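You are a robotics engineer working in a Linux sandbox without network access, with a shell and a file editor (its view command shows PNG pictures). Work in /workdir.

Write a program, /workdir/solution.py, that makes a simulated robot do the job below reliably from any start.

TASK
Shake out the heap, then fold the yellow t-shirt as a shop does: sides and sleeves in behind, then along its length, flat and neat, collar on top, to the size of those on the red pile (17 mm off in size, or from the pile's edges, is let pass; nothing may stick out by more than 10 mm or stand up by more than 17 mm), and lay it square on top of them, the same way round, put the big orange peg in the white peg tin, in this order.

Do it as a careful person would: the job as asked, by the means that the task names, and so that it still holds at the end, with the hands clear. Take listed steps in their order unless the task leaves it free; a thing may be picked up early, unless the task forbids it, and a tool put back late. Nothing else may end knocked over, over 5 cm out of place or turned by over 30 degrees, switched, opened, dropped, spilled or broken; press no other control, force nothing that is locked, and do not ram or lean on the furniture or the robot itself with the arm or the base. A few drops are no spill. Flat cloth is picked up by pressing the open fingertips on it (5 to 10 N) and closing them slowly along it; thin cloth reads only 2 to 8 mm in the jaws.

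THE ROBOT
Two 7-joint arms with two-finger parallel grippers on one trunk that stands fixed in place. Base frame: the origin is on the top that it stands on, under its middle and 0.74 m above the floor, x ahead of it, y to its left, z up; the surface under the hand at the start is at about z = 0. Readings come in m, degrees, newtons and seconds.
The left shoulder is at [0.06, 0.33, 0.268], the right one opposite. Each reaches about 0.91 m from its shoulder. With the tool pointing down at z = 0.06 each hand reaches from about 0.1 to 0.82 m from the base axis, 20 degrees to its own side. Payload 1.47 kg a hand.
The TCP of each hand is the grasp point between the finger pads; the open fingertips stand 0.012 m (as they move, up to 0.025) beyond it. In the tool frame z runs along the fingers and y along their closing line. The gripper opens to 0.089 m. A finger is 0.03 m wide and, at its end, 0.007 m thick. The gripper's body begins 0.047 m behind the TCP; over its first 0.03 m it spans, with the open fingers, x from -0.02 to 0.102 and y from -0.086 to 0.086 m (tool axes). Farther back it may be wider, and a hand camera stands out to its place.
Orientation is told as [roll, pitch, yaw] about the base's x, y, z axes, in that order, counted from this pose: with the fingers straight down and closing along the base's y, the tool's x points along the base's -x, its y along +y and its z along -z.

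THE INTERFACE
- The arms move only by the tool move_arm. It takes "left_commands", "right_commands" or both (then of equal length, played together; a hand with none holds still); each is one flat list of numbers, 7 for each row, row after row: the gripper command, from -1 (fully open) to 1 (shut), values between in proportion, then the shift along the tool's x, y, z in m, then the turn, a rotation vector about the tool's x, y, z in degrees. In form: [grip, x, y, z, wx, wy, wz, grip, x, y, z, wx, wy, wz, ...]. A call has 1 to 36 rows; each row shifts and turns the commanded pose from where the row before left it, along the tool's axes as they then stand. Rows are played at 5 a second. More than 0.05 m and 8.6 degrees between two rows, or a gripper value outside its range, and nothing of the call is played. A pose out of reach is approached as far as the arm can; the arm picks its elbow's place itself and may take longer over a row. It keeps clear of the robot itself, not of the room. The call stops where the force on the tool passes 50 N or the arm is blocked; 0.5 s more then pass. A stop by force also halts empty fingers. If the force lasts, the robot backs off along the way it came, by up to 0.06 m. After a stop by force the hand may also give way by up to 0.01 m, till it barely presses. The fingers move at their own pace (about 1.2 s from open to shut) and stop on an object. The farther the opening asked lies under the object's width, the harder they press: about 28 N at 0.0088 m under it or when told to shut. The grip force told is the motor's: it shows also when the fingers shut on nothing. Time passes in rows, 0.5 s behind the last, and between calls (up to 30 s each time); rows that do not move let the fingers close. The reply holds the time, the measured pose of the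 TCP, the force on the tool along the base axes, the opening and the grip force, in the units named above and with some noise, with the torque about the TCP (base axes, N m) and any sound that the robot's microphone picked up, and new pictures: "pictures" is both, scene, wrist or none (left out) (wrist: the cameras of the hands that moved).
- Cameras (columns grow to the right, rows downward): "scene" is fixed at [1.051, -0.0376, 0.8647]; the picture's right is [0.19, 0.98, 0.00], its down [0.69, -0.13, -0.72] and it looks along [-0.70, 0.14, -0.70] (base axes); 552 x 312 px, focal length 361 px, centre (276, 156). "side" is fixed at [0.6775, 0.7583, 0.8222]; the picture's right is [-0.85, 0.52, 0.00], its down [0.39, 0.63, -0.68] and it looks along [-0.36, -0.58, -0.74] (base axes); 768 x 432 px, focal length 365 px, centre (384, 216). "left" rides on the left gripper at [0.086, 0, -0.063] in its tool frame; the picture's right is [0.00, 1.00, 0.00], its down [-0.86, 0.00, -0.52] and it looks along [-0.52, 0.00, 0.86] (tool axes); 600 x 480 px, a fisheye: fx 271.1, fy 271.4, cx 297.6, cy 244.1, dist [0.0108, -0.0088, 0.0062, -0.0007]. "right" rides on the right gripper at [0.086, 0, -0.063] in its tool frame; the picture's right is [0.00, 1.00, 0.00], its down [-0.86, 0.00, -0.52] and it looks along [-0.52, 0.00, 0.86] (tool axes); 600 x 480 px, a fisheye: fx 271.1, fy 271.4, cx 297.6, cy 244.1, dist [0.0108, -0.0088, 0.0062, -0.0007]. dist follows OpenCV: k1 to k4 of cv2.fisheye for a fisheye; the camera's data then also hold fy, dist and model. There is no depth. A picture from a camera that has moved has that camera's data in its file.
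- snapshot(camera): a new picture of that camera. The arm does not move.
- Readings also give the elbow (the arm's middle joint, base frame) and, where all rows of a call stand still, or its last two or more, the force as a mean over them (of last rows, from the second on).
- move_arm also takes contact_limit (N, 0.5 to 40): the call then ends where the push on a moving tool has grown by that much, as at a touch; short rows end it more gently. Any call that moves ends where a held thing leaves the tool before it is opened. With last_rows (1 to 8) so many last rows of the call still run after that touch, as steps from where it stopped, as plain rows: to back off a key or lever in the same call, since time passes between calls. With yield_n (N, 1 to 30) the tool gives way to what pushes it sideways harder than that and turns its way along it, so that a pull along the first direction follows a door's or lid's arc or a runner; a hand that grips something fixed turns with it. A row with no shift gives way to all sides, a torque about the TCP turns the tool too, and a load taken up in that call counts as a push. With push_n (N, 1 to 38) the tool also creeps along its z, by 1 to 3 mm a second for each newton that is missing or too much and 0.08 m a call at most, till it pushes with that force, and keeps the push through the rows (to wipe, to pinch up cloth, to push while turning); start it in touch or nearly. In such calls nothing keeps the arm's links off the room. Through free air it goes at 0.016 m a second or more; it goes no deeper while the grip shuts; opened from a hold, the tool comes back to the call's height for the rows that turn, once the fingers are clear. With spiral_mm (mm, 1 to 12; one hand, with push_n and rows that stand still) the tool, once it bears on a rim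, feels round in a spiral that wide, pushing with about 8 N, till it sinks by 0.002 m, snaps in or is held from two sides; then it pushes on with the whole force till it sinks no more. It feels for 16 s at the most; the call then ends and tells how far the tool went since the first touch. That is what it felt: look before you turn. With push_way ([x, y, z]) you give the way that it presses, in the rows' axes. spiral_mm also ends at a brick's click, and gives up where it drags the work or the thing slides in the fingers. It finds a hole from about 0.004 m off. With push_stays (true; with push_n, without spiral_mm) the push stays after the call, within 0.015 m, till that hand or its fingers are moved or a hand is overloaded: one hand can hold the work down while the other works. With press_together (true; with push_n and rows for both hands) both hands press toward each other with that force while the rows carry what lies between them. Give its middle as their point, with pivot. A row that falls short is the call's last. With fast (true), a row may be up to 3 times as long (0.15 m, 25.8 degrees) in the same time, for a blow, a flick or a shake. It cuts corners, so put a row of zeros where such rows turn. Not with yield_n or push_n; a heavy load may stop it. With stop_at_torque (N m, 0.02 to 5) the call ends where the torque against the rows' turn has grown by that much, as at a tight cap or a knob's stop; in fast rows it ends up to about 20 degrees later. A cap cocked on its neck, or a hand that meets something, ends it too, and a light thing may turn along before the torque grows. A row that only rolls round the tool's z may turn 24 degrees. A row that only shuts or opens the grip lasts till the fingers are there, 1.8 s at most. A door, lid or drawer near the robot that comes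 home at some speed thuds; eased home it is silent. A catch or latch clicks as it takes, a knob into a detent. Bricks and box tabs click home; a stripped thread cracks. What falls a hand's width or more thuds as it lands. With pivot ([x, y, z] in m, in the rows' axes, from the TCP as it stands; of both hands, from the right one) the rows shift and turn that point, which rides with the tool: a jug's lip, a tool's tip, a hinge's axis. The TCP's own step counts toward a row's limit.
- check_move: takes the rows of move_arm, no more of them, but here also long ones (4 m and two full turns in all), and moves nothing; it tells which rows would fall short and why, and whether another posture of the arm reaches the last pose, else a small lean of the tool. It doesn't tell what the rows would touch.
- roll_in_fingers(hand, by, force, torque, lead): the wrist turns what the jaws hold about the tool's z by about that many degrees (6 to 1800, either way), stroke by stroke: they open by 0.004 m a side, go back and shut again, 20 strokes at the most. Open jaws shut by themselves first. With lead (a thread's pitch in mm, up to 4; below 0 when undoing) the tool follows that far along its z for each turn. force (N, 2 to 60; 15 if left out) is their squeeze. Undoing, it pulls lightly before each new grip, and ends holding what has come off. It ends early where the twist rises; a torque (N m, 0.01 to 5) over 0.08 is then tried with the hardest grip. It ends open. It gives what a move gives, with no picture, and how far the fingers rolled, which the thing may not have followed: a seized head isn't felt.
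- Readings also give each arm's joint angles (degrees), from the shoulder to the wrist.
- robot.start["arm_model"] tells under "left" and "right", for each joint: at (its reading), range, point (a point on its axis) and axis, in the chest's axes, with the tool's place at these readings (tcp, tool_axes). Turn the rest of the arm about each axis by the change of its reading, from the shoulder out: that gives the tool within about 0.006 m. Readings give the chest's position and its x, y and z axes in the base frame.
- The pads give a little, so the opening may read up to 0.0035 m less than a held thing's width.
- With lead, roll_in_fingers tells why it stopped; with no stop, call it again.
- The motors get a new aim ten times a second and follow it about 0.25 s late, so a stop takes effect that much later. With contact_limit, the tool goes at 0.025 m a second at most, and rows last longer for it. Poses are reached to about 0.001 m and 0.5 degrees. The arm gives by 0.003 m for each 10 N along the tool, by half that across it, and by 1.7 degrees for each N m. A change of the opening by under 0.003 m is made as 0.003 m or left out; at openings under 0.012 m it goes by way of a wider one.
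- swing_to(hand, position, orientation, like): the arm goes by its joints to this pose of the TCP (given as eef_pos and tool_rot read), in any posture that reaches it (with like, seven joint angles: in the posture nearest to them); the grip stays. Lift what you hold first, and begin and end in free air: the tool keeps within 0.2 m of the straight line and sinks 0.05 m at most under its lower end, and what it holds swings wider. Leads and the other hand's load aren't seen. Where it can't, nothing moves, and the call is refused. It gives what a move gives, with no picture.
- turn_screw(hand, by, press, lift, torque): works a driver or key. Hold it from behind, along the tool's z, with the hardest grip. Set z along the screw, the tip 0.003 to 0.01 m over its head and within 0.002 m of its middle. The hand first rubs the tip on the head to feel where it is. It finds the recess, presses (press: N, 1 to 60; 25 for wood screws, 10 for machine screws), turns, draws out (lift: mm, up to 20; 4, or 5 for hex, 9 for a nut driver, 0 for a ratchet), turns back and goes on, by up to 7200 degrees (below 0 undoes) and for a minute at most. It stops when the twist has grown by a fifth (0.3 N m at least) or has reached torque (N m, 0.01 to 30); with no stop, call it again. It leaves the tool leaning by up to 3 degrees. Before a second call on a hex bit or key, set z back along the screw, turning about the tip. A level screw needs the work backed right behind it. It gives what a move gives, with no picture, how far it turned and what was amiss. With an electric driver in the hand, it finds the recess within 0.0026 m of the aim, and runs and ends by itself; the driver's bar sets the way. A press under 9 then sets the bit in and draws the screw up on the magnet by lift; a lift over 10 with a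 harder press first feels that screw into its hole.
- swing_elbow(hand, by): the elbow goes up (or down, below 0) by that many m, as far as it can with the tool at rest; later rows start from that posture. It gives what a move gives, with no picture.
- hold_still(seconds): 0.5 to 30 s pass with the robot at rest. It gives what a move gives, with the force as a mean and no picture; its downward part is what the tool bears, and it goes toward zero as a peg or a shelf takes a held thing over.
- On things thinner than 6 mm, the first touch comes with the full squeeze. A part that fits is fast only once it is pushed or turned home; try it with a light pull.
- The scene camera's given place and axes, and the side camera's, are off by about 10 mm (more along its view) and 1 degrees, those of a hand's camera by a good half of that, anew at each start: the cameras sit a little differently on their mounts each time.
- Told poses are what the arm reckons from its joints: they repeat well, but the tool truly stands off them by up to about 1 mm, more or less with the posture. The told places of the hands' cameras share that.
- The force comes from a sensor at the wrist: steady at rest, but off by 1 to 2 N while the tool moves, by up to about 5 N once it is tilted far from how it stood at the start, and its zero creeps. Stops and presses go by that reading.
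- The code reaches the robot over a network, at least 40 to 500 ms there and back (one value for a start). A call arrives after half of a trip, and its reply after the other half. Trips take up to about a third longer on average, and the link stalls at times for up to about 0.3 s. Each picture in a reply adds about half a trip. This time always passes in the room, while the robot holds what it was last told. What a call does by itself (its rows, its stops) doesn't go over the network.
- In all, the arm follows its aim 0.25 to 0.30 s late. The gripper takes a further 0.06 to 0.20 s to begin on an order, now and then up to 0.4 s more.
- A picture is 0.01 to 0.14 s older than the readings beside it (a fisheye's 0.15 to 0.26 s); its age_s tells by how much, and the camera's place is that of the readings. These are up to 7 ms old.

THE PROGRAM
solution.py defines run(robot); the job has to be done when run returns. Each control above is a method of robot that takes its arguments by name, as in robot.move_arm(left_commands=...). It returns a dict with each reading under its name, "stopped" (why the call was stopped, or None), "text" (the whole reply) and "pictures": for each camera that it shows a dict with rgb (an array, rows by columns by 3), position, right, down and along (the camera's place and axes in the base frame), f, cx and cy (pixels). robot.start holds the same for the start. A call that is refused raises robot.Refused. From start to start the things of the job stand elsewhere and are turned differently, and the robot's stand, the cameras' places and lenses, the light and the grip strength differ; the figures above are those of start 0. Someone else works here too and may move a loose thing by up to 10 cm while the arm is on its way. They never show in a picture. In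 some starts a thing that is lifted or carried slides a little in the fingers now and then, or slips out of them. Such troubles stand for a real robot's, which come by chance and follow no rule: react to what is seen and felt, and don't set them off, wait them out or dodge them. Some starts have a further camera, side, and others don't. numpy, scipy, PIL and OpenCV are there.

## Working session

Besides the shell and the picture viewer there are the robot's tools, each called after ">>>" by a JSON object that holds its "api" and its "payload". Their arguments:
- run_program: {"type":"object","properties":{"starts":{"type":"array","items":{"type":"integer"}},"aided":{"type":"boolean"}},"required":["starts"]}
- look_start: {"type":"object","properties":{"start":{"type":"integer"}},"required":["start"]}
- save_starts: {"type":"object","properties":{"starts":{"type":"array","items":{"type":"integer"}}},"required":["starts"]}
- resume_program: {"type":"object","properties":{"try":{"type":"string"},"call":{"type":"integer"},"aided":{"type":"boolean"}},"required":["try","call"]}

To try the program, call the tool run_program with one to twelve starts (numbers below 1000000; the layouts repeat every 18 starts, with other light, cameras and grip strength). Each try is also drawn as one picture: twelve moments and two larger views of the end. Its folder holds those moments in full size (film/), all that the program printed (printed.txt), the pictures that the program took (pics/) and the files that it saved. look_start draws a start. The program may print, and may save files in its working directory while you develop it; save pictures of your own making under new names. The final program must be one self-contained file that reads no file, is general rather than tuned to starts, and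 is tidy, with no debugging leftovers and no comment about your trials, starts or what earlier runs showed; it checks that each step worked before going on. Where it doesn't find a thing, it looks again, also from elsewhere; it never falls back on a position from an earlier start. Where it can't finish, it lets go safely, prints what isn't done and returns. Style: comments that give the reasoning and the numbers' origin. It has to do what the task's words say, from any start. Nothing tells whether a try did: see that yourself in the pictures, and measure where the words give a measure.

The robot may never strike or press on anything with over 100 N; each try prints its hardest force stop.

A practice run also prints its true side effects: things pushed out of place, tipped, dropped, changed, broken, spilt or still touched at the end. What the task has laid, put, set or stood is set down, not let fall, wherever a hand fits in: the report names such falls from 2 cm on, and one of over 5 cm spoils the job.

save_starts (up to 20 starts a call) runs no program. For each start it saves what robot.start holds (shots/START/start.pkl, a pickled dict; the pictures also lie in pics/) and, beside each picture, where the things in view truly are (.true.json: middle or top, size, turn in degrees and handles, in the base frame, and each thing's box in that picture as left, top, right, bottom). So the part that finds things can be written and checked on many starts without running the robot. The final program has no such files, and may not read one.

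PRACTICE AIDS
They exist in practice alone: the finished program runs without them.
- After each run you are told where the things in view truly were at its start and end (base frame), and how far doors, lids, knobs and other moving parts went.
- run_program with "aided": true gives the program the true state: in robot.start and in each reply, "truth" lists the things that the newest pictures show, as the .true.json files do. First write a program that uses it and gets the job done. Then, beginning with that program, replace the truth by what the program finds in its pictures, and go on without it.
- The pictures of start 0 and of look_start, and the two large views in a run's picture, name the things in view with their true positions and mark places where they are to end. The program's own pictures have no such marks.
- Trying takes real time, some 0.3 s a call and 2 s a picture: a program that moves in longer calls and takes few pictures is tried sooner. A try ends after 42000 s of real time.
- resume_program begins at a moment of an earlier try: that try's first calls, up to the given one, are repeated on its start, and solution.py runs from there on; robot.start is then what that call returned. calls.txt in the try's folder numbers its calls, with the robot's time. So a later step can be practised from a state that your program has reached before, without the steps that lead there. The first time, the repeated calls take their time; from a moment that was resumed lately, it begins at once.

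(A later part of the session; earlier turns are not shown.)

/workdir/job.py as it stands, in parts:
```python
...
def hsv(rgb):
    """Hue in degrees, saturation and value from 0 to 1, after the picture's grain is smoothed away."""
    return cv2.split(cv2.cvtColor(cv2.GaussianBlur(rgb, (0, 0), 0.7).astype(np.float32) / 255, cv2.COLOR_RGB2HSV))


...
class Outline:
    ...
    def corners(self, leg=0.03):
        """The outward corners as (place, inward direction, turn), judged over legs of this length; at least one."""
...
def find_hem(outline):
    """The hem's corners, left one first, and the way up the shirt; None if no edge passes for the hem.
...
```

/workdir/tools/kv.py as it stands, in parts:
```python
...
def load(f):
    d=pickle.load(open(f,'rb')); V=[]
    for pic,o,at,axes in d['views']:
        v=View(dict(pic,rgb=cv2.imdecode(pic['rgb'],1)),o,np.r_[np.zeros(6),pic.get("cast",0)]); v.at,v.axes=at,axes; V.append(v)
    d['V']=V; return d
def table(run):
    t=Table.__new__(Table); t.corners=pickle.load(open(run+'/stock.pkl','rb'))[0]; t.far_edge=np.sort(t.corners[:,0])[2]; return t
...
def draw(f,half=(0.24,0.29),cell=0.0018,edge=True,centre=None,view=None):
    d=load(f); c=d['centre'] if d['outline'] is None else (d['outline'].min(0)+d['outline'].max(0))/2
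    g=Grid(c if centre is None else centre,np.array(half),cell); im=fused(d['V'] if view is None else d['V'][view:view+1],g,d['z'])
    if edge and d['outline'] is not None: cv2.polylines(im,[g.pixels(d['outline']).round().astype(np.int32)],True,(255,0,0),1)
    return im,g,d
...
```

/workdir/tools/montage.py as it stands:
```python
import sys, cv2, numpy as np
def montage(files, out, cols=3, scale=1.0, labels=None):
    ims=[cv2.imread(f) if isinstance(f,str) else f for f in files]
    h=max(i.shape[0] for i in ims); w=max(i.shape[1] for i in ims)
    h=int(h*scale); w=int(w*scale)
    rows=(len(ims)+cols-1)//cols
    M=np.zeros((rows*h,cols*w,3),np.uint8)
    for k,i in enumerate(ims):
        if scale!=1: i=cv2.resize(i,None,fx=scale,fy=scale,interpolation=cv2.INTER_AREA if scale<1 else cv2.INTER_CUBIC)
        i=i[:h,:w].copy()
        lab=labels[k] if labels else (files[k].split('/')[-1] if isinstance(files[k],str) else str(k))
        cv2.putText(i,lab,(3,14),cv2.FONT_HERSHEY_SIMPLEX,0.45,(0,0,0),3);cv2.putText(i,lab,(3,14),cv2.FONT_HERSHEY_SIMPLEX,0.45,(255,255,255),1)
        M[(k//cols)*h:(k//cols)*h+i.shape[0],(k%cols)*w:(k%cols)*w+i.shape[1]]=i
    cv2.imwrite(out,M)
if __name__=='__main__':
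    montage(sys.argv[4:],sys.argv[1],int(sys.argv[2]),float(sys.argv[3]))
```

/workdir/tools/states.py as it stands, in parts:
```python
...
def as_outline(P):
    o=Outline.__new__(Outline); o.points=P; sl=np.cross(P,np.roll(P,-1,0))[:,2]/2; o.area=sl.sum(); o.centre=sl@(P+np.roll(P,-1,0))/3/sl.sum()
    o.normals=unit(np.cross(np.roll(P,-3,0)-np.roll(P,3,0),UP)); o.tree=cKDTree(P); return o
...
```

```bash
cd /workdir; sed -n 340,661p src/p3_job.py; cat src/dev.py; cat exp/e024.py
```

```text
        return outline.points[np.argmax(np.where((v > 0.09) & (v < 0.17), side * u - 0.2 * v, -1))]

    def seam(self, shirt, outline, side, at):
        u, v = shirt.measures(outline.points)
        return shirt.place(side * np.max(side * u[np.abs(v - at) < 0.008]), at)

    def drag(self, shirt, outline, side, lift):
        """Drags the shirt by one sleeve, so that the other one rolls out from under itself as it trails.

        With `lift`, the second hand holds the trailing shoulder up at first, and that sleeve hangs free.
        """
        # Pulled by a sleeve, the shirt creeps toward its collar; pulling a little the other way offsets that.
        outward = side * LEFTWARD
        way = (outward + heading(0) / 4) * SLEEVE_DRAG
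        sleeve = self.sleeve(shirt, outline, side)
        if lift:
            edges = np.array([sleeve, outline.nearest(shirt.place(-side * 0.15, 0.05))])[::side]
            inward = np.array([-outward, heading(azimuth(shirt.down) + 30 * side)])[::side]
            move = self.take(self.arms.move(*BOTH), edges, inward, [0, -90 * side][::side], heights=SIDE_HEIGHTS)
            raised = column([0, 1][::side]) * (UP * SHOULDER_LIFT + outward * 0.008)
            move.by(raised, step=0.03).wait().by(way - raised + UP * 0.004, step=0.02).release(-inward).play()
        else:
            move = self.take(self.alone(BOTH[side < 0]), sleeve, -outward, 0, heights=SIDE_HEIGHTS)
            move.by(way + UP * 0.004, step=0.02).release(outward).play()
        self.last_seen["shirt"] = outline.centre + 0.8 * way
        return self.find_flat()

    def free_sleeves(self, shirt, outline):
        """Hung by its hem, the shirt comes down on its sleeves' tips. One drag to each side frees them."""
        shirt, outline = self.drag(shirt, outline, self.roomy_side, lift=False)
        # The pinch has pressed the first sleeve's tuck too tight for it to roll out by itself.
        return self.drag(shirt, outline, -self.roomy_side, lift=True)

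    # ----- folding -----

    def fold_side(self, shirt, outline, side, line):
        """Folds one side and its sleeve onto the back, so that the fold's outer edge comes to lie at u = line."""
        u, v = shirt.measures(outline.points)
        at = np.max(v[np.abs(side * u - 0.12) < 0.01]) - 0.045
        # The hand of that side takes the sleeve; the other one reaches past it to the side seam.
        edges = np.array([self.sleeve(shirt, outline, side), self.seam(shirt, outline, side, at)])[::side]
        ready = edges + UP * 0.14
        ready[int(side > 0), 1] = self.lane - side * 0.08
        move = self.take(self.arms.move(*BOTH).to(ready, 0, 0 * UP), edges, -side * shirt.across, 0,
                         heights=SIDE_HEIGHTS)
        # The bend takes up 8 mm more cloth than a sharp crease would.
        u, v = shirt.measures(move.tip)
        lines = line - side * TAPER * (v - 0.11)
        heights = column([SLEEVE_ENDS[side != self.first_side], 0.012][::side])
        move.fold_over(shirt.place(2 * lines + side * 0.008 - u, v) + UP * heights, 30,
                       azimuth(shirt.down) - move.yaw)
        move.release(-side * shirt.across).play()
        outline = self.find_shirt(0.006)
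        u, v = shirt.measures(outline.points)
        edge = np.median(u[(side * u > 0) & (v > 0.06) & (v < 0.2)])
        self.insist(abs(edge - line) < 0.015 and np.max(side * (u - edge)) < 0.018, "a side is not folded in cleanly")
        return outline, edge

    def fold_sides(self, shirt, outline, width):
        """The flatter, and so longer, sleeve goes in first: a rumple under the second one would raise a hump."""
        u, _ = shirt.measures(outline.points)
        first = self.first_side = 1 if u.max() > -u.min() else -1
        outline, edge = self.fold_side(shirt, outline, first, first * width / 2)
        outline, _ = self.fold_side(shirt, outline, -first, edge - first * width)
        u, v = shirt.measures(outline.points)
        body = (v > 0.06) & (v < 0.34)
        slope, middle = np.mean([np.polyfit(v[body & (side * u > 0)], u[body & (side * u > 0)], 1) for side in SIDES], axis=0)
        return Frame(shirt.place(middle, v.min()), shirt.down + slope * shirt.across), outline

    def fold_length(self, strip, outline, length):
        """Folds the collar end over onto the hem end, which turns the collar's face up."""
        u, v = strip.measures(outline.points)
        across = COLLAR_PINCH[0] * SIDES
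        edges = strip.place(across, np.array([np.min(v[np.abs(u - a) < 0.008]) for a in across]))
        move = self.take(self.arms.move(*BOTH), edges, strip.down, 90 * SIDES, inside=COLLAR_PINCH[1], heights=COLLAR_HEIGHTS)
        u, v = strip.measures(move.tip)
        move.fold_over(strip.place(u, 2 * length + 0.025 - v) + UP * 0.016, END_LEAN)
        self.last_seen["shirt"] = strip.place(0, 1.5 * length)
        move.release(strip.down, 0.035).play()
        return Packet(self.find_shirt(0.012), -strip.down)

    # ----- stacking -----

    def find_pile(self, covered=False):
        """With the shirt lying square on it, the pile is measured by that, its collar being away from the robot."""
        if covered:
            return Packet(self.find_patch("pile", yellow, PILE_TOP + 0.012), unit(self.pile_home.down + heading(180)))
        self.pile = Packet(self.find_patch("pile", red, PILE_TOP - 0.005), rim=PILE_RIM)
        return self.pile

    def push(self, pile, lengthwise, along, aside=0.0, turn=0.0):
        """Pushes the pile like a cart, low down and with the two open fingers against one of its sides.

        They stand 0.096 m apart, which steers it while it goes no more than 14 degrees askew, on bends of 0.3 m.
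        Returns where it should then lie.
        """
        way, other, half = ((pile.pose.down, pile.pose.across, pile.length / 2) if lengthwise else
                            (pile.pose.across, pile.pose.down, pile.width / 2))
        way, along = way * np.sign(along), abs(along)
        aside = np.clip(aside, -along / 4, along / 4) * np.sign(np.cross(way, other)[2])
        turn = np.clip(turn, -np.degrees(along / 0.3), np.degrees(along / 0.3))
        # Leaning keeps the fingers off the shirts above the lowest one.
        centre, back, low = pile.pose.origin, half + 0.005, UP * (0.008 - tip_rise(OPEN))
        ready = centre - way * (back + 0.032)
        arm = azimuth(ready - SHOULDER["left"])
        yaw = arm + wrap(azimuth(-way) - arm)
        move = self.alone("left")
        move.to(ready + UP * 0.17, yaw, 15 * way, OPEN).play()
        self.arms.raise_elbow("left")
        move.restart()
        move.to(ready + UP * 0.085).play()
        if move.to(ready + low).play(contact_limit=6)["stopped"]:
            move.by(UP * 0.1).play()
            return centre
        rows = int(np.ceil(along / 0.02))
        move.to(centre - way * back + low, step=0.016)
        for k in np.arange(1, rows + 1) / rows:
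            course = heading(azimuth(way) + turn * (k - 0.5 / rows))
            centre = centre + (course * along + np.cross(UP, course) * aside) / rows
            ahead = heading(azimuth(way) + turn * k)
            move.to(centre - ahead * back + low, yaw + turn * k, 15 * ahead)
        move.wait().by(-ahead * 0.02).by(UP * 0.12).play()
        return centre

    def move_pile(self, pile, goal, tolerance, covered=False):
        """Pushes the pile to a place and a direction, with a new look after each push; returns it as it then lies.

        Lengthwise pushes are made at the outer end of the way, and only where the arm's foot leaves room behind.
        """
        for _ in range(6):
            pose = pile.pose
            u, v = Frame(pose.origin, pose.down + goal.down).measures(goal.origin)
            room = np.linalg.norm(flat(pose.place(0, -0.15 * np.sign(v)) - SHOULDER["left"])) > 0.18
            if abs(v) > tolerance and room and (abs(u) < tolerance or goal.origin[1] < pose.origin[1] - 0.1):
                self.last_seen["pile"] = self.push(pile, True, v)
            elif abs(u) > tolerance:
                self.last_seen["pile"] = self.push(pile, False, u, v, wrap(azimuth(goal.down) - azimuth(pose.down)))
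            else:
                break
            pile = self.find_pile(covered)
        return pile

    def carry(self, packet, floor, pile):
        """Hangs the packet, which lies at height `floor`, by its fold and lays it on the pile, collar first."""
        edges = packet.frame.place(-CARRY_PINCH[0] * SIDES, np.full(2, packet.length)) + UP * floor
        # On the pile the outer finger has to pass over the edge, where on the table it skims.
        move = self.take(self.arms.move(*BOTH), edges, -packet.frame.down, 90 * SIDES, inside=CARRY_PINCH[1],
                         heights=(0.002, 0.006) if floor else CARRY_HEIGHTS)
        u, v = packet.frame.measures(move.tip)
        hang, start = v.mean(), flat(move.tip)
        for back, z in ((0.03, floor + 0.06), (0.13, floor + hang - 0.02), (0.14, PILE_TOP + hang + 0.04)):
            move.to(start - packet.frame.down * back + UP * z, lean=0 * UP)
        collar = pile.frame.place(u, 0 * u + (pile.length - packet.length) / 2 + 0.001) + UP * PILE_TOP
        # The side that was folded first rolls out 6 mm farther than the other as it hangs.
        down, offset = pile.frame.down, 0.003 * self.first_side * pile.frame.across
        yaws = move.yaw + wrap(azimuth(down) - azimuth(packet.frame.down))
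        move.to(collar + offset - down * 0.025 + UP * (hang + 0.04), yaws).wait(2).play()
        self.last_seen["shirt"] = pile.pose.origin
        move.check_hold().to(collar + offset - down * 0.02 + UP * hang)
        move.to(collar + down * (hang - 0.07) + UP * 0.05, lean=down * CARRY_LEAN / 2, step=0.03)
        move.to(collar + down * hang + UP * 0.014, lean=down * CARRY_LEAN, step=0.02)
        move.wait().release(down, 0.035).play()
        return Packet(self.find_shirt(PILE_TOP + 0.012), down)

    def square_up(self, packet, pile):
        """Brings the fingers in from both sides to the pile's edges, where the shirt hangs over them most."""
        outward = -column(SIDES) * pile.frame.across
        u, v = pile.frame.measures(packet.outline.points)
        at = [np.clip(v[np.argmax(-side * u)], 0.05, pile.length - 0.05) for side in SIDES]
        flush = pile.frame.place(0, np.array(at)) + outward * (pile.width + FINGER_WIDTH) / 2 + UP * (PILE_TOP + 0.002)
        self.part()
        move = self.arms.move(*BOTH).to(flush + 0.035 * outward + UP * 0.15, azimuth(outward), 0 * UP, SQUARE_GAP)
        move.by(UP * -0.15).to(flush - SQUARE_IN * outward, step=0.009).wait().by(0.02 * outward).by(UP * 0.1).play()
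        return Packet(self.find_shirt(PILE_TOP + 0.012), pile.frame.down)

    def flaw_of(self, packet, pile):
        """What is amiss with the shirt on the pile, by the newest views. Red would show if the pile had slid."""
        grid = Grid(pile.pose.origin, 0.25, 0.0015)
        shown = [packet.beyond(part.points).max() for part in self.table.patches(self.views, grid, PILE_TOP, red, 0.0005)]
        if packet.size_miss(pile) > SIZE_LEEWAY:
            return "the shirt is not the size of those on the pile"
        if packet.sticks_out > STICKING_LEEWAY:
            return "a part of the shirt sticks out"
        if max([packet.edge_miss(pile)] + shown) > SIZE_LEEWAY:
            return "the shirt does not lie square on the pile"
        return None

    def stack(self, packet):
        """Lays the packet on the pile, which is first fetched to where both hands reach it."""
        pile = self.find_pile()
        self.pile_home, self.fetched = self.pile_home or pile.pose, True
        beside = Frame([min(0.36, self.table.far_edge - 0.25), packet.pose.origin[1] + 0.225], heading(180))
        pile = self.move_pile(pile, beside, 0.025)
        packet = self.carry(Packet(self.find_shirt(0.012), packet.frame.down), 0, pile)
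        packet = self.mend(packet, pile)
        flaw = self.flaw_of(packet, pile)
        self.insist(not flaw, flaw)
        self.stacked = True

    def mend(self, packet, pile):
        if 0.015 < np.linalg.norm(packet.pose.origin - pile.pose.origin) < 0.04:
            packet = self.carry(packet, PILE_TOP, pile)
        if 0.008 < pile.beyond(packet.outline.points).max() < 0.028:
            packet = self.square_up(packet, pile)
        return packet

    def clear_pile(self):
        """If the shirt lies on the pile or close by it, picks it up and lays it at the far side of the lane."""
        for aside in (0.0, 0.04, -0.04, 0.0):
            outline = self.find_shirt(PILE_TOP / 2)
            if self.pile.beyond(outline.points).min() > 0.06:
                return
            # Its height is not known, so the fingers feel for it, and shut while they press.
            spot = outline.centre + aside * heading(0)
            move = self.alone("left", 0.45)
            move.to(spot + UP * 0.16, 45, 0 * UP, 0.04).to(spot + UP * 0.09).play()
            move.to(spot).play(contact_limit=6)
            move.to(gap=0).wait().by(UP * 0.1).play()
            if self.holding():
                self.last_seen["shirt"] = np.array([0.45, self.lane - 0.08, 0])
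                move.by(UP * 0.2).to([0.42, self.lane - 0.05, 0.5]).wait(2).to([0.47, self.lane - 0.15, 0.04])
                move.release(-LEFTWARD).play(rows_a_call=6)
        raise Setback("the shirt does not come off the pile")

    def return_pile(self):
        """Pushes the pile back to where it stood, if it has been fetched."""
        if self.fetched:
            if not self.stacked:
                self.clear_pile()
            pile = self.move_pile(self.find_pile(self.stacked), self.pile_home, 0.02, self.stacked)
            if np.linalg.norm(pile.pose.origin - self.pile_home.origin) > 0.04:
                raise Setback("the pile is not back in its place")
            self.fetched = False

    def fold_and_stack(self):
        self.return_pile()
        pile = self.find_pile()
        shirt, outline = self.free_sleeves(*self.spread())
        # The two halves never lie quite on one another, which makes the packet wider than the strip.
        strip, outline = self.fold_sides(shirt, outline, pile.width - NARROWER)
        packet = self.fold_length(strip, outline, pile.length)
        # Hanging by its fold on the way to the pile evens out small flaws.
        self.insist(packet.size_miss(pile) < 0.025 and packet.sticks_out < 0.02, "the shirt is not folded neatly")
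        self.stack(packet)

    # ----- the peg -----

    def find_peg(self):
        def find(views, grid):
            peg = find_peg(views, grid, self.table)
            return peg and (peg[0], peg)
        return self.search("peg", find)

    def find_tin(self):
        def find(views, grid):
            tin = find_tin(views, grid, self.table)
            return None if tin is None else (tin, tin)
        return self.search("tin", find)

    def take_peg(self, hand):
        """Takes the peg across its middle, after a last look from close by, and lifts it just over the tin's height."""
        peg, axis = self.find_peg()
        move = self.alone(hand)
        yaw = self.yaw_for(hand, peg, np.cross(axis, UP), 45 * SIDE[hand])
        found = find_peg(self.look(move.to(peg + UP * 0.11, yaw, 0 * UP, 0.04)), Grid(peg, 0.2, 0.001), self.table)
        if found is None:
            raise Setback("the peg is no longer there")
        peg, axis = found
        yaw = self.yaw_for(hand, peg, np.cross(axis, UP), yaw)
        move.to(peg + UP * 0.11, yaw).to(peg + UP * 0.07).play()
        if move.to(peg + UP * 0.003).play(contact_limit=4)["stopped"] and move.tip[0, 2] > 0.008:
            raise Setback("a finger came down on something")
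        move.to(gap=0.008).wait().by(UP * (TIN_HEIGHT + 0.022)).play()
        if not self.holding():
            raise Setback("the peg is not in the hand")
        return move

    def put_peg_away(self):
        tin = self.find_tin()
        if holds_peg(self.views, tin):
            return
        hand = BOTH[int(tin[1] < 0)]
        outward, over = SIDE[hand] * LEFTWARD, UP * (TIN_HEIGHT + 0.025)
        move = self.take_peg(hand)
        # The peg has 7 mm to spare at each end; if one meets the rim, it sits off centre in the fingers.
        for offset in (0, 0.008, -0.008, 0.016, -0.016):
            views = self.look(move.to(tin - 0.085 * outward + over, 90 * SIDE[hand], 25 * outward))
            tin = find_tin(views, Grid(tin, 0.2, 0.001), self.table)
            tin = self.find_tin() if tin is None else tin
            move.restart()
            move.to(tin + offset * outward + over, lean=0 * UP).by(UP * -0.012).play()
            move.to(tin + offset * outward + UP * 0.004).play(contact_limit=4)
            if move.check_hold().tip[0, 2] < 0.02:
                break
            move.to(flat(move.tip) + over).play()
        else:
            raise Setback("the peg does not go into the tin")
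        move.to(gap=0.026).wait().by(UP * 0.15).play()
        self.last_seen["tin"] = tin
        tin = self.find_tin()
        if not holds_peg(self.views, tin):
            raise Setback("the peg is not in the tin")


def run(robot):
    job = Job(robot)
    if not job.attempt(job.survey, 3):
        print("Not done: the whole job.")
        return
    for left in reversed(range(FOLDING_TRIES)):
        job.last_try = not left or job.arms.reading["clock"] > LATE
        if job.attempt(job.fold_and_stack, 1) or job.last_try:
            break
    steps = (("folding the shirt onto the pile", job.stacked),
             ("pushing the pile back to its place", job.attempt(job.return_pile, 3)),
             ("putting the peg in its tin", job.attempt(job.put_peg_away, 4)))
    job.let_go()
    for step, done in steps:
        if not done:
            print(f"Not done: {step}.")
    for flaw in job.flaws:
        print(f"Not as asked: {flaw}.")


# ===== development only =====
import sys, os, re, time, contextlib, traceback, pickle
np.set_printoptions(precision=3, suppress=True, linewidth=220)
_m = re.search(r'start(\d+)', os.getcwd()); START = int(_m.group(1)) if _m else -1
SCENE = set()
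_call = Arms.call; _N = [0]; _TRUTH = {}; _K = [0]
def call(self, control, **k):
    t = time.time(); c = self.reading.get('clock', 0); _N[0] += 1
    names = [f.name for f in traceback.extract_stack() if f.name not in ('call', 'play', 'look', '<module>', 'run', 'main', 'w')]; who = names[-2:]
    if k.get('pictures') == 'none' and set(names) & SCENE: k['pictures'] = 'both'
    L = _call(self, control, **k); R = self.reading
    print('#%d %s %s t=%.1f (+%.1f) real %.0f' % (_N[0], control[:5], '/'.join(who), R['clock'], R['clock'] - c, time.time() - t), L['stopped'] or '')
    for h in BOTH:
        if h + '_commands' in k or k.get('hand') == h:
            p = self.pose(h); print('     ', h[0], p[:3], 'yaw %.0f lean' % p[3], p[4:6].round(), 'F', R[h + '_ft_force'], 'o', R[h + '_opening'], 'q', np.round(R[h + '_joint angles']).astype(int).tolist())
    for l in L['text'].split('\n'):
        if not re.match(r'(clock|left_|right_|chest|(left|right) joints allow)', l) and l.strip(): print('      >', l[:300])
    T = L.get('truth', []) if k.get('pictures', 'none') != 'none' else []
    if isinstance(T, dict): T = T.get('things', T)
    for t in T:
        if t['name'] == 'yellow t-shirt': print('      Y corners', t['corners'], 'own', t['own_corners'], 'neck', t['neck'], 'top', t['top_z'], 'open', t['lies_open']); _TRUTH['Y'] = t
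        if t['name'] == 'folded red t-shirt': print('      R', t['centre'], t['yaw']); _TRUTH['R'] = t
    return L
Arms.call = call
def keep(tag, views, grid, z, outline=None):
    _K[0] += 1
    pickle.dump(dict(tag=tag, n=_N[0], z=z, views=[(dict(v.picture, rgb=cv2.imencode('.jpg', v.rgb, [1, 96])[1]), v.opening, v.at, v.axes) for v in views],
                     centre=grid.corner - grid.cell * np.array(grid.shape) / 2, outline=None if outline is None else outline.points), open('k%02d_%s.pkl' % (_K[0], tag), 'wb'))
_patches = Table.patches
def patches(self, views, grid, z, colour, *a, **k):
    r = _patches(self, views, grid, z, colour, *a, **k)
    if len(views) <= 4:
        who = [f.name for f in traceback.extract_stack() if f.name in dir(Job) and f.name not in ('search', 'find_patch', 'find_shirt')]
        keep(who[-1] if who else 'x', views, grid, z, r[0] if r else None); print('   KEEP', _K[0], who[-1:], r and (r[0].centre[:2], round(r[0].area, 4)))
    return r
Table.patches = patches
_pk = Packet.__init__
def pk(self, *a, **k):
    _pk(self, *a, **k); print('   PACKET', self.pose.origin[:2], 'collar az %.1f  %.3f x %.3f out %.3f' % (azimuth(-self.frame.down), self.width, self.length, self.sticks_out))
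Packet.__init__ = pk
_ts = Job.take_stock
def ts(self, pairs):
    _ts(self, pairs); print('   STOCK lane %.3f xe %.3f' % (self.lane, self.table.far_edge), self.last_seen); pickle.dump((self.table.corners, self.errors, self.lane), open('stock.pkl', 'wb'))
Job.take_stock = ts
main = run
def run(robot):
    t0 = time.time()
    with open('log.txt', 'w', buffering=1) as f, contextlib.redirect_stdout(f):
        try: main(robot)
        except Exception: traceback.print_exc(file=f); print(traceback.format_exc()[-200:], file=sys.stderr)
    print('real', int(time.time() - t0), 'calls', _N[0])
def say(*a): print(*a, file=sys.stderr); print('SAY', *a)
def stereo(j, tag, spot, z):
    move = j.alone('left'); spot = flat(spot) + UP * (0.2 + z)
    views = j.look(move.to(spot - [0.03, 0.04, 0], 90, 25 * LEFTWARD, OPEN)) + j.look(move.by([0.06, 0, 0]))
    keep('st_' + tag, views, Grid(spot, 0.2, 0.001), z)
def after(name, hook):
    f = getattr(Job, name)
    def w(j, *a, **k):
        r = f(j, *a, **k); hook(j, r, *a); return r
    setattr(Job, name, w)
def size(p): return '%.3f x %.3f out %.3f' % (p.width, p.length, p.sticks_out)
def h_len(j, p, *a): say('folded', size(p), 't', int(j.arms.reading['clock'])); stereo(j, 'packet', p.pose.origin, 0.02)
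def h_carry(j, p, old, floor, pile):
    stereo(j, 'stack', p.pose.origin, 0.06)
    say('laid', size(p), 'edge %.3f' % p.edge_miss(pile), np.round(pile.pose.measures(p.pose.origin), 3), '%.1f' % wrap(azimuth(p.frame.down) - azimuth(pile.frame.down)), 'top', _TRUTH.get('Y', {}).get('top_z'))
after('fold_length', h_len); after('carry', h_carry)
_lg = Job.let_go
def lg(j):
    e = sys.exc_info()[1]
    if e: say('SETBACK', traceback.extract_tb(e.__traceback__)[1].name, str(e)[:90]); traceback.print_exc(file=sys.stdout)
    _lg(j)
Job.let_go = lg
_in = Job.insist
def ins(j, good, flaw):
    if not good: say('FLAW', flaw)
    _in(j, good, flaw)
Job.insist = ins
ROUNDS = 12
def report(j, tag, p, pile):
    u, v = pile.pose.measures(p.outline.points)
    say(tag, 'first', j.first_side, size(p), 'ext %.3f' % p.extent[0], 'over', np.round(1e3 * np.array([-u.min() - pile.width / 2, u.max() - pile.width / 2, -v.min() - pile.length / 2, v.max() - pile.length / 2])), 'top', _TRUTH.get('Y', {}).get('top_z'), j.flaw_of(p, pile) or '')
Job.carry = Job.carry.__closure__[0].cell_contents
def mend(j, p, pile):
    report(j, 'laid', p, pile); stereo(j, 'stack', p.pose.origin, 0.06)
    if 0.004 < pile.beyond(p.outline.points).max() < 0.03:
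        p = j.square_up(p, pile); report(j, 'squared', p, pile); stereo(j, 'squared', p.pose.origin, 0.06)
    return p
Job.mend = mend
def h_drag(j, r, *a):
    u, v = r[0].measures(r[1].points); say('tips %.3f %.3f' % (u.max(), -u.min()), 't', int(j.arms.reading['clock']))
after('drag', h_drag)
def main(robot):
    global SHOULDER_LIFT
    j = Job(robot); j.survey(); j.last_try = True
    SHOULDER_LIFT = 0.07 if START % 2 else 0.09
    j.attempt(j.fold_and_stack, 1)
    say('peg', j.attempt(j.put_peg_away, 4))
    j.stacked = False; SHOULDER_LIFT = 0.05 if START % 2 else 0.07
    _fs = j.free_sleeves
    def fs(*a):
        if j.arms.reading['clock'] > 760: raise Setback('late')
        return _fs(*a)
    j.free_sleeves = fs
    j.attempt(j.fold_and_stack, 1)
    j.attempt(j.return_pile, 3); j.let_go()
```

```bash
cd /workdir/tools; cat seq.py; python3 seq.py 026 212; grep -n "SAY\|Shaking\|Giving" ../runs/026_start212/log.txt | head -40; echo; tail -15 ../runs/026_start206/log.txt
```

```text
"""seq.py batch starts... : spread sequences with the action that led to each state and the truth"""
from states import *
def show(S,out='a.png',cols=9,mark=None,cell=0.0028):
    ims=[];lab=[]
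    for s in S:
        im,g,d=draw(s['f'],half=(0.27,0.3),cell=cell,edge=False)
        for i,p in enumerate(s['own']):
            cv2.putText(im,str(i),tuple(int(x) for x in g.pixels(p)-[4,-4]),0,0.45,(255,0,0) if i<2 else (0,0,255),2)
        cv2.circle(im,tuple(int(x) for x in g.pixels(s['neck'])),4,(255,0,255),-1)
        if mark: mark(im,g,d,s)
        ims.append(im); lab.append(s['name'][4:]+' '+str(s['act']).replace('lay_by_',''))
    montage(ims,'/workdir/view/'+out,cols,1.0,lab)
if __name__=='__main__':
    S=[s for s in states([sys.argv[1]]) if 'spread' in s['f'] and s['name'].split(':')[1].split()[0] in sys.argv[2:] and s['act']!='let_go']
    print(len(S)); show(S)
23
412:Giving up, since the shirt would not lie flat.
413:SAY SETBACK fold_and_stack the shirt would not lie flat
491:SAY peg True
871:Giving up, since the shirt would not lie flat.
872:SAY SETBACK fold_and_stack the shirt would not lie flat

      Y corners [[0.436, 0.052, 0.053], [0.43, 0.312, 0.012], [0.252, 0.244, 0.059], [0.224, 0.074, 0.06]] own [[0.407, 0.245, 0.004], [0.394, 0.117, 0.052], [0.335, 0.148, 0.054], [0.434, 0.252, 0.008]] neck [0.464, 0.146, 0.043] top 0.073 open 0.36
      R [0.349, 0.153, 0.031] -91.0
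      R [0.345, 0.151, 0.01] -93.0
#122 swing raise_elbow/swing t=313.3 (+2.1) real 6 
      l [0.38  0.068 0.22 ] yaw 90 lean [-0. 30.] F [1.0, 0.0, -0.2] o 0.0889 q [57, 9, -6, 104, -17, 91, 144]
#123 swing raise_elbow/swing t=314.7 (+1.4) real 4 
      r [ 0.359 -0.376  0.261] yaw -90 lean [ 0. -0.] F [0.1, 0.5, -0.3] o 0.0884 q [-9, -35, 0, 139, 0, 76, 81]
   KEEP 21 ['clear_pile'] (array([0.349, 0.162]), np.float64(0.0609))
#124 move_ clear_pile/alone t=316.1 (+1.4) real 4 
      r [ 0.359 -0.496  0.26 ] yaw -90 lean [0. 0.] F [-0.1, 0.8, 0.2] o 0.0884 q [-15, -27, -12, 133, -5, 74, 66]
#125 move_ return_pile/clear_pile t=318.6 (+2.5) real 7 
      l [0.349 0.161 0.089] yaw 45 lean [-0. -0.] F [0.1, -0.3, -0.3] o 0.0403 q [53, -17, -23, 154, -10, 42, 82]
#126 move_ return_pile/clear_pile t=321.4 (+2.8) real 122 stopped in row 2 (left hand): the force on the tool changed by as much as was asked; the commanded pose now lies on the row's line, as far along as the tool got
      l [0.349 0.161 0.048] yaw 45 lean [ 0. -0.] F [-0.1, 0.6, 3.2] o 0.04 q [53, -9, -24, 156, -7, 32, 80]
      > stopped in row 2 (left hand): the force on the tool changed by as much as was asked; the commanded pose now lies on the row's line, as far along as the tool got
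```

View /workdir/view/a.png

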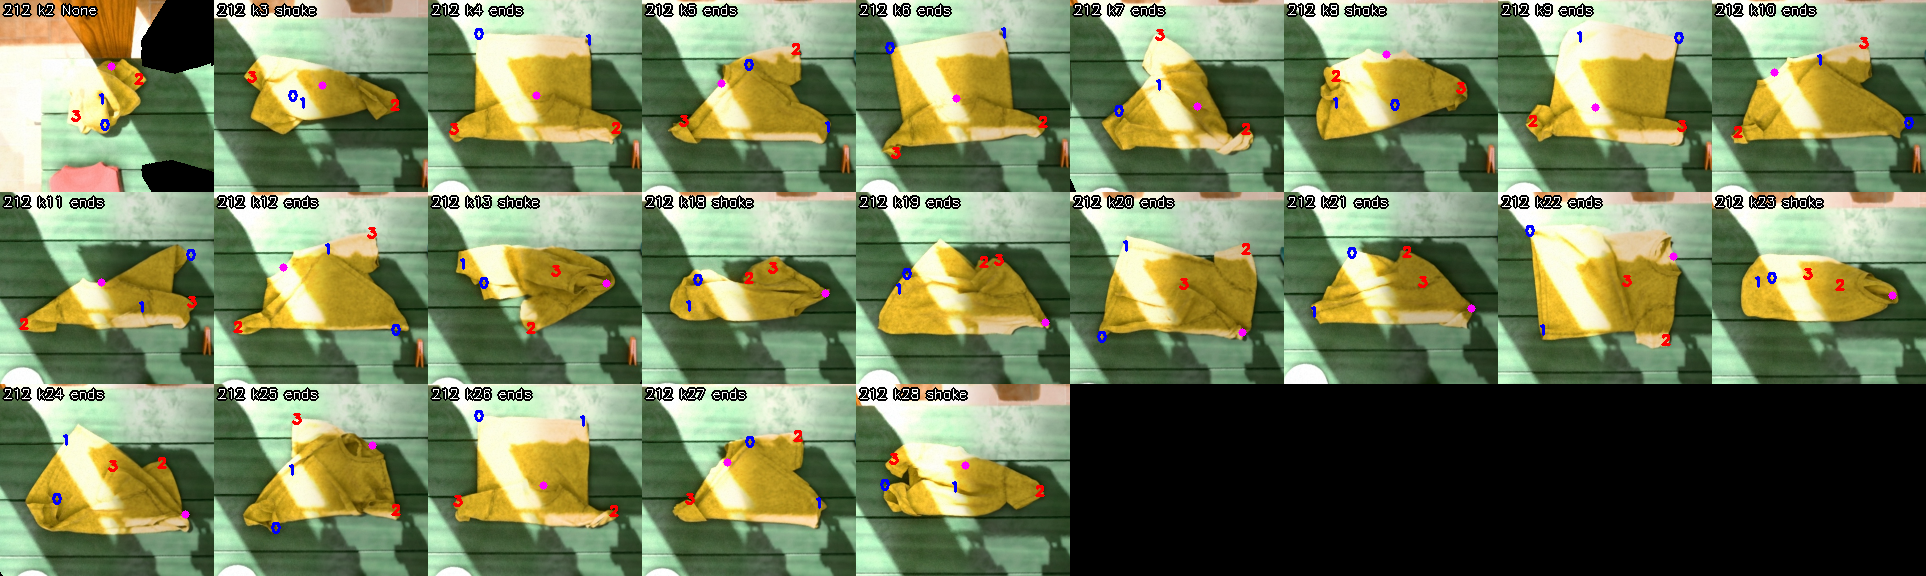

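```bash
cd /workdir/tools; cat states.py; cat kv.py; ls ../runs/026_start212/*.pkl | head -40
```

```text
"""all kept spread states with truth and the action that led to them"""
import sys; sys.path.insert(0,'/workdir/tools')
from kv import *
import ast
def states(batches):
    out=[]
    for b in batches:
      for r in runs(b):
        if not os.path.exists(r+'/log.txt') or not os.path.exists(r+'/stock.pkl'): continue
        own=None; act=None; neck=None
        for l in open(r+'/log.txt'):
            m=re.search(r'own (\[\[.*?\]\]) neck (\[.*?\])',l)
            if m: own=np.array(ast.literal_eval(m.group(1))); neck=np.array(ast.literal_eval(m.group(2)))
            if l.startswith('#'):
                for w in ('shake','lay_by_ends','lay_by_hem','clear_pile','fold_','let_go','free_sl','turn_over'):
                    if w in l: act=w
            m=re.match(r"   KEEP (\d+) \['(spread|find_flat)'\] \(",l)
            if m and own is not None:
                f=r+'/k%02d_%s.pkl'%(int(m.group(1)),m.group(2)); out.append(dict(f=f,own=own,neck=neck,act=act,name=os.path.basename(r).replace('_start',':')+' k'+m.group(1)))
    return out
def as_outline(P):
    o=Outline.__new__(Outline); o.points=P; sl=np.cross(P,np.roll(P,-1,0))[:,2]/2; o.area=sl.sum(); o.centre=sl@(P+np.roll(P,-1,0))/3/sl.sum()
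    o.normals=unit(np.cross(np.roll(P,-3,0)-np.roll(P,3,0),UP)); o.tree=cKDTree(P); return o
if __name__=='__main__':
    S=states(['%03d'%i for i in range(13,25)])
    import collections; print(collections.Counter((s['name'][:3],s['act']) for s in S))
"""kv.py out.png run_glob [tags] : maps of the kept views, one row per run"""
import sys,glob,pickle,re,os; sys.path.insert(0,'/workdir'); sys.path.insert(0,'/workdir/tools')
import numpy as np, cv2
from job import *
from montage import montage
np.set_printoptions(precision=3,suppress=True,linewidth=200)
def load(f):
    d=pickle.load(open(f,'rb')); V=[]
    for pic,o,at,axes in d['views']:
        v=View(dict(pic,rgb=cv2.imdecode(pic['rgb'],1)),o,np.r_[np.zeros(6),pic.get("cast",0)]); v.at,v.axes=at,axes; V.append(v)
    d['V']=V; return d
def table(run):
    t=Table.__new__(Table); t.corners=pickle.load(open(run+'/stock.pkl','rb'))[0]; t.far_edge=np.sort(t.corners[:,0])[2]; return t
def fused(V,g,z):
    acc=0;w=0
    for v in V:
        rgb,seen=v.onto(g,z); d=np.linalg.norm(g.points(z)-v.at,axis=-1); ww=(seen*(0.2/d)**24+1e-20*0)[...,None]; acc=acc+rgb*ww; w=w+ww
    return np.ascontiguousarray((acc/np.maximum(w,1e-30)).astype(np.uint8)[...,::-1])
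def draw(f,half=(0.24,0.29),cell=0.0018,edge=True,centre=None,view=None):
    d=load(f); c=d['centre'] if d['outline'] is None else (d['outline'].min(0)+d['outline'].max(0))/2
    g=Grid(c if centre is None else centre,np.array(half),cell); im=fused(d['V'] if view is None else d['V'][view:view+1],g,d['z'])
    if edge and d['outline'] is not None: cv2.polylines(im,[g.pixels(d['outline']).round().astype(np.int32)],True,(255,0,0),1)
    return im,g,d
def files(run,pat=''): return [f for f in sorted(glob.glob(run+'/k*.pkl')) if re.search(pat,os.path.basename(f))]
def runs(b,S=None): return sorted(glob.glob(f'/workdir/runs/{b}_start*'),key=lambda r:int(r.split('start')[1])) if S is None else [f'/workdir/runs/{b}_start{s}' for s in S]
def sheet(out,R,pat,cols=None,**k):
    rows=[[(draw(f,**k)[0],r.split('start')[1]+' '+os.path.basename(f)[1:-4]) for f in files(r,pat)] for r in R]
    if cols: it=sum(rows,[])
    else:
        cols=max(map(len,rows)); z=np.zeros_like(max(rows,key=len)[0][0]); it=sum([r+[(z,'')]*(cols-len(r)) for r in rows],[])
    montage([i[0] for i in it],'/workdir/view/'+out,cols,1.0,[i[1] for i in it])
def outline_of(f,z=None):
    d=load(f); g=Grid(d['centre'],np.array([.36,.42]),.0015); z=z or d['z']
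    seen=sum(v.onto(g,z)[1] for v in d['V'])>0
    m=agreement(d['V'],g,z,yellow)>.85
    idx=ndimage.distance_transform_edt(~seen,return_distances=False,return_indices=True); m=m[tuple(idx)]
    m&=g.points(0)[...,0]<table(os.path.dirname(f)).far_edge-.004
    return outlines(morph(morph(m,cv2.MORPH_CLOSE,2),cv2.MORPH_OPEN,2),g,.008)[0]
../runs/026_start212/k01_find_pile.pkl
../runs/026_start212/k02_spread.pkl
../runs/026_start212/k03_spread.pkl
../runs/026_start212/k04_spread.pkl
../runs/026_start212/k05_spread.pkl
../runs/026_start212/k06_spread.pkl
../runs/026_start212/k07_spread.pkl
../runs/026_start212/k08_spread.pkl
../runs/026_start212/k09_spread.pkl
../runs/026_start212/k10_spread.pkl
../runs/026_start212/k11_spread.pkl
../runs/026_start212/k12_spread.pkl
../runs/026_start212/k13_spread.pkl
../runs/026_start212/k14_find_peg.pkl
../runs/026_start212/k15_find_peg.pkl
../runs/026_start212/k16_find_pile.pkl
../runs/026_start212/k17_spread.pkl
../runs/026_start212/k18_spread.pkl
../runs/026_start212/k19_spread.pkl
../runs/026_start212/k20_spread.pkl
../runs/026_start212/k21_spread.pkl
../runs/026_start212/k22_spread.pkl
../runs/026_start212/k23_spread.pkl
../runs/026_start212/k24_spread.pkl
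../runs/026_start212/k25_spread.pkl
../runs/026_start212/k26_spread.pkl
../runs/026_start212/k27_spread.pkl
../runs/026_start212/k28_spread.pkl
../runs/026_start212/stock.pkl
```

```bash
cd /workdir/tools; cat > t1.py <<'E'
from states import *
ims=[];lab=[]
r='/workdir/runs/026_start212'
print(table(r).corners, table(r).far_edge)
for k in (4,6,26):
    f=r+'/k%02d_spread.pkl'%k
    for view in (None,0,1):
        im,g,d=draw(f,half=(0.26,0.3),cell=0.0012,view=view); ims.append(im); lab.append('k%d %s'%(k,view))
    o=as_outline(d['outline']); print(k,find_hem(o),[ (c[0][:2].round(3),int(c[2])) for c in o.corners()])
montage(ims,'/workdir/view/a.png',3,1.0,lab)
E
python3 t1.py
```

```text
[[-0.149  0.735  0.   ]
 [-0.146 -0.477  0.   ]
 [ 0.635 -0.475  0.   ]
 [ 0.632  0.737  0.   ]] 0.6322084665298462
4 None [(array([0.47 , 0.175]), 99), (array([0.332, 0.144]), 139), (array([0.341, 0.158]), 94), (array([0.457, 0.258]), 140), (array([0.237, 0.323]), 84), (array([ 0.232, -0.121]), 59), (array([ 0.28 , -0.148]), 65), (array([ 0.48, -0.06]), 81)]
6 None [(array([0.526, 0.006]), 160), (array([0.47 , 0.177]), 91), (array([0.356, 0.155]), 103), (array([0.493, 0.295]), 92), (array([0.208, 0.321]), 76), (array([0.189, 0.291]), 79), (array([0.232, 0.104]), 119), (array([0.233, 0.091]), 78), (array([0.238, 0.04 ]), 92), (array([0.24 , 0.032]), 154), (array([ 0.247, -0.038]), 62), (array([ 0.26 , -0.128]), 109)]
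26 None [(array([0.471, 0.175]), 90), (array([0.361, 0.152]), 106), (array([0.322, 0.129]), 121), (array([0.362, 0.157]), 154), (array([0.466, 0.26 ]), 138), (array([0.312, 0.322]), 67), (array([0.257, 0.319]), 80), (array([ 0.272, -0.127]), 114), (array([ 0.482, -0.049]), 59)]
```

View /workdir/view/a.png

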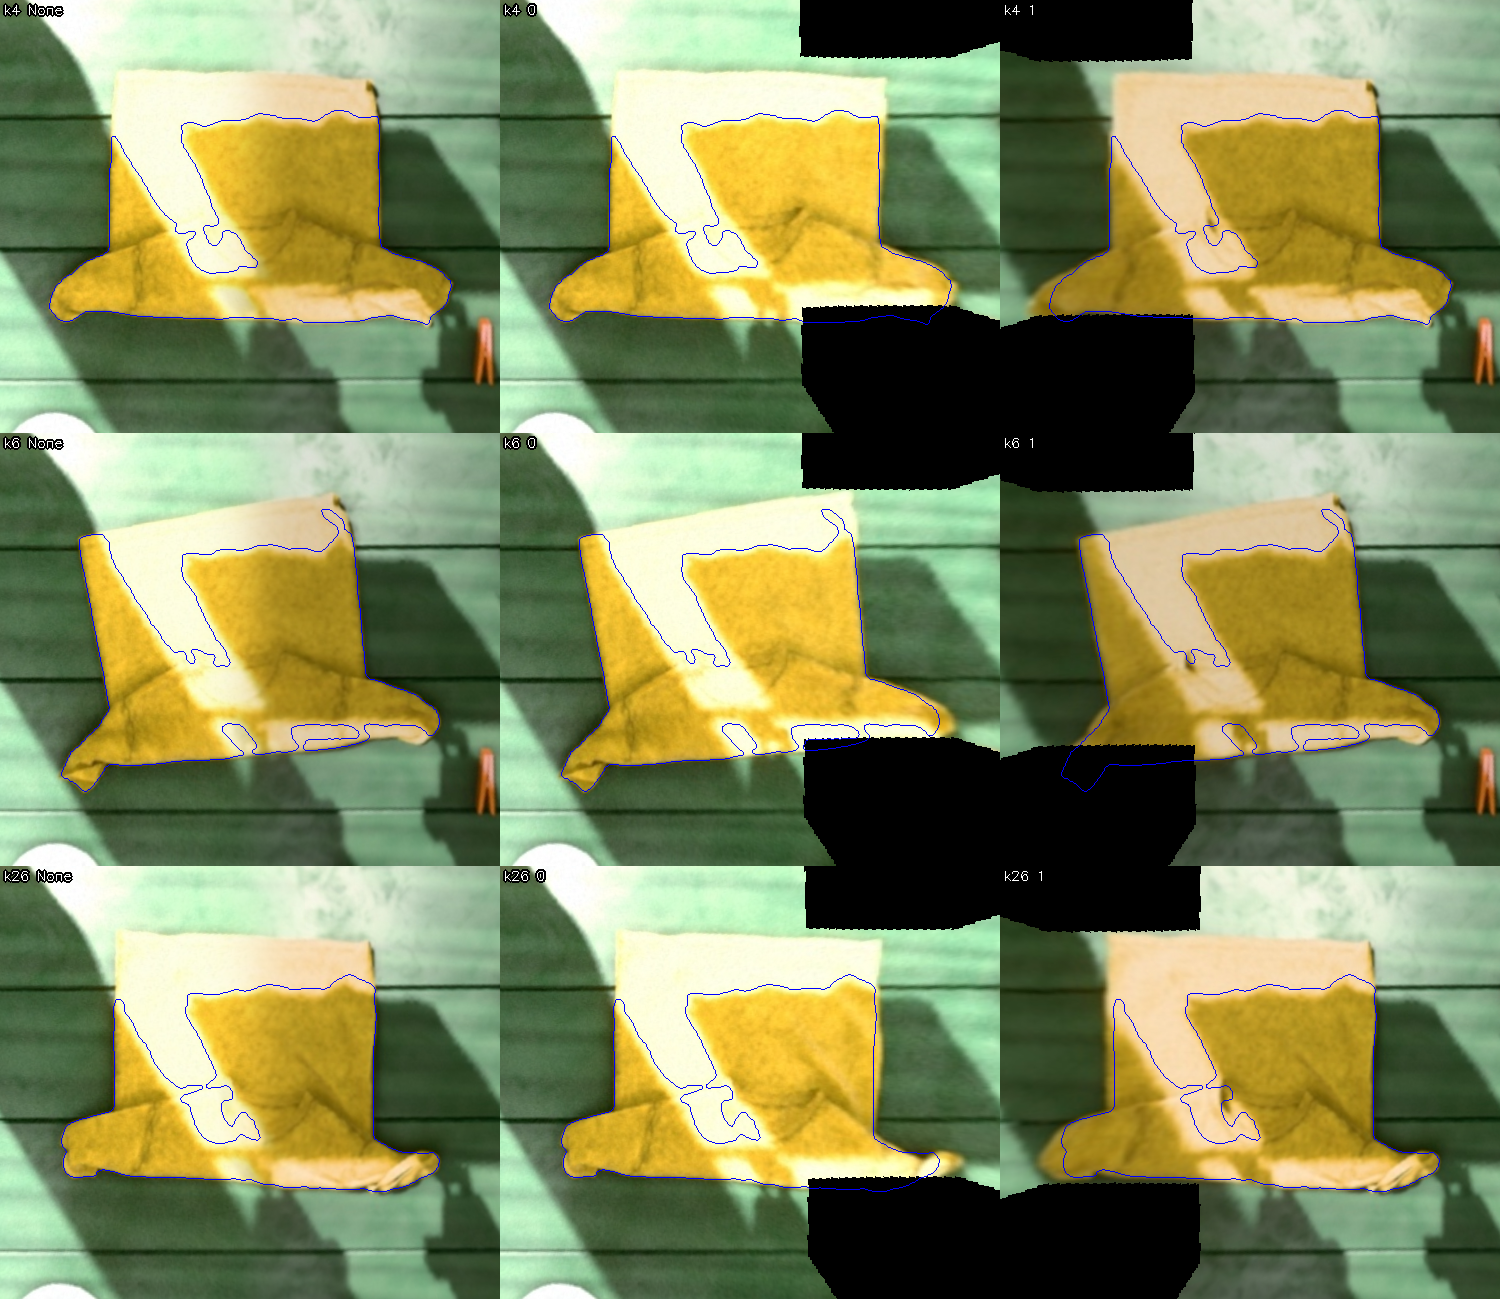

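```bash
cd /workdir/tools; cat > t1.py <<'E'
from states import *
r='/workdir/runs/026_start212'
print(pickle.load(open(r+'/stock.pkl','rb'))[1])
f=r+'/k04_spread.pkl'
for view in (0,1):
    im,g,d=draw(f,half=(0.26,0.3),cell=0.0012,view=view)
    print(d['V'][view].picture.keys())
    rgb=im[...,::-1]; H,S,V=hsv(np.ascontiguousarray(rgb))
    for name,(x,y) in dict(sunL=(150,100),sunM=(250,95),sunR=(350,100),shade=(300,170),band=(180,200),near=(330,300),tableL=(80,30),glare=(60,10),tableM=(250,40),tableR=(420,80),tableR2=(350,50),t3=(30,330),tsh=(50,200)).items():
        print(view,name,rgb[y-2:y+3,x-2:x+3].mean((0,1)).round(),'%.0f %.2f %.2f'%(H[y,x],S[y,x],V[y,x]))
E
python3 t1.py; cat bleach4.py | head -60
```

```text
{'left': array([ 0.003, -0.003,  0.001,  0.01 , -0.001, -0.007,  0.096]), 'right': array([-0.001, -0.006, -0.005, -0.002,  0.01 , -0.002,  0.106])}
dict_keys(['position', 'right', 'down', 'along', 'f', 'cx', 'cy', 'fy', 'dist', 'model', 'age_s', 'rgb'])
0 sunL [252. 253. 231.] 65 0.09 0.99
0 sunM [254. 254. 231.] 60 0.09 1.00
0 sunR [254. 255. 223.] 62 0.13 1.00
0 shade [245. 196.  50.] 45 0.80 0.96
0 band [254. 255. 229.] 62 0.10 1.00
0 near [251. 253. 207.] 64 0.19 1.00
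0 tableL [253. 253. 253.] 0 0.00 0.99
0 glare [253. 254. 253.] 180 0.00 1.00
0 tableM [199. 254. 201.] 123 0.22 1.00
0 tableR [169. 224. 175.] 128 0.25 0.87
0 tableR2 [0. 0. 0.] 0 0.00 0.00
0 t3 [174. 225. 182.] 129 0.23 0.88
0 tsh [ 75. 107.  71.] 113 0.33 0.42
dict_keys(['position', 'right', 'down', 'along', 'f', 'cx', 'cy', 'fy', 'dist', 'model', 'age_s', 'rgb'])
1 sunL [239. 214. 173.] 37 0.28 0.94
1 sunM [238. 212. 170.] 37 0.29 0.94
1 sunR [237. 207. 157.] 38 0.34 0.93
1 shade [166. 137.  27.] 48 0.83 0.65
1 band [239. 213. 170.] 38 0.29 0.93
1 near [241. 205. 136.] 39 0.43 0.95
1 tableL [0. 0. 0.] 0 0.00 0.00
1 glare [0. 0. 0.] 0 0.00 0.00
1 tableM [212. 230. 203.] 100 0.12 0.90
1 tableR [162. 187. 161.] 118 0.14 0.73
1 tableR2 [215. 230. 206.] 97 0.10 0.90
1 t3 [0. 0. 0.] 0 0.00 0.00
1 tsh [47. 68. 35.] 98 0.49 0.27
from kv import *
res=pickle.load(open('/workdir/view/bleach.pkl','rb'))
def y2(hue,saturation,value):
    least = np.interp(value, [0.45, 0.8, 1.0], [0.45, 0.17, 0.12]) + np.interp(hue, [48, 64], [0, 0.07])
    return (hue > 33) & (hue < np.where(value > 0.95, 64, 56)) & (value > 0.18) & (saturation > least)
out=[]; ims=[];L=[]
for n,f in res:
    d=load(f); t=table(os.path.dirname(f)); g=Grid(d['centre'],np.array([.36,.42]),.0015)
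    a,b=[t.patches(d['V'],g,d['z'],c,.008,beyond=-.004) for c in (yellow,y2)]
    if not a or not b: continue
    a,b=a[0],b[0]; h=max(a.distance(b.points).max(),b.distance(a.points).max()); out.append((h,b.distance(a.points).mean()))
    if h>.005:
        im,g,_=draw(f,edge=False,cell=.0022)
        for o,c in ((b,(0,0,255)),(a,(255,0,0))): cv2.polylines(im,[g.pixels(o.points).round().astype(np.int32)],True,c,1)
        ims.append(im); L.append(f.split('runs/')[1][:-4].replace('start','')+' %.0f'%(h*1e3))
print(np.percentile(out,[50,90,99],axis=0),len(ims)); montage(ims[:35],'/workdir/view/a.png',7,1.0,L[:35])
```

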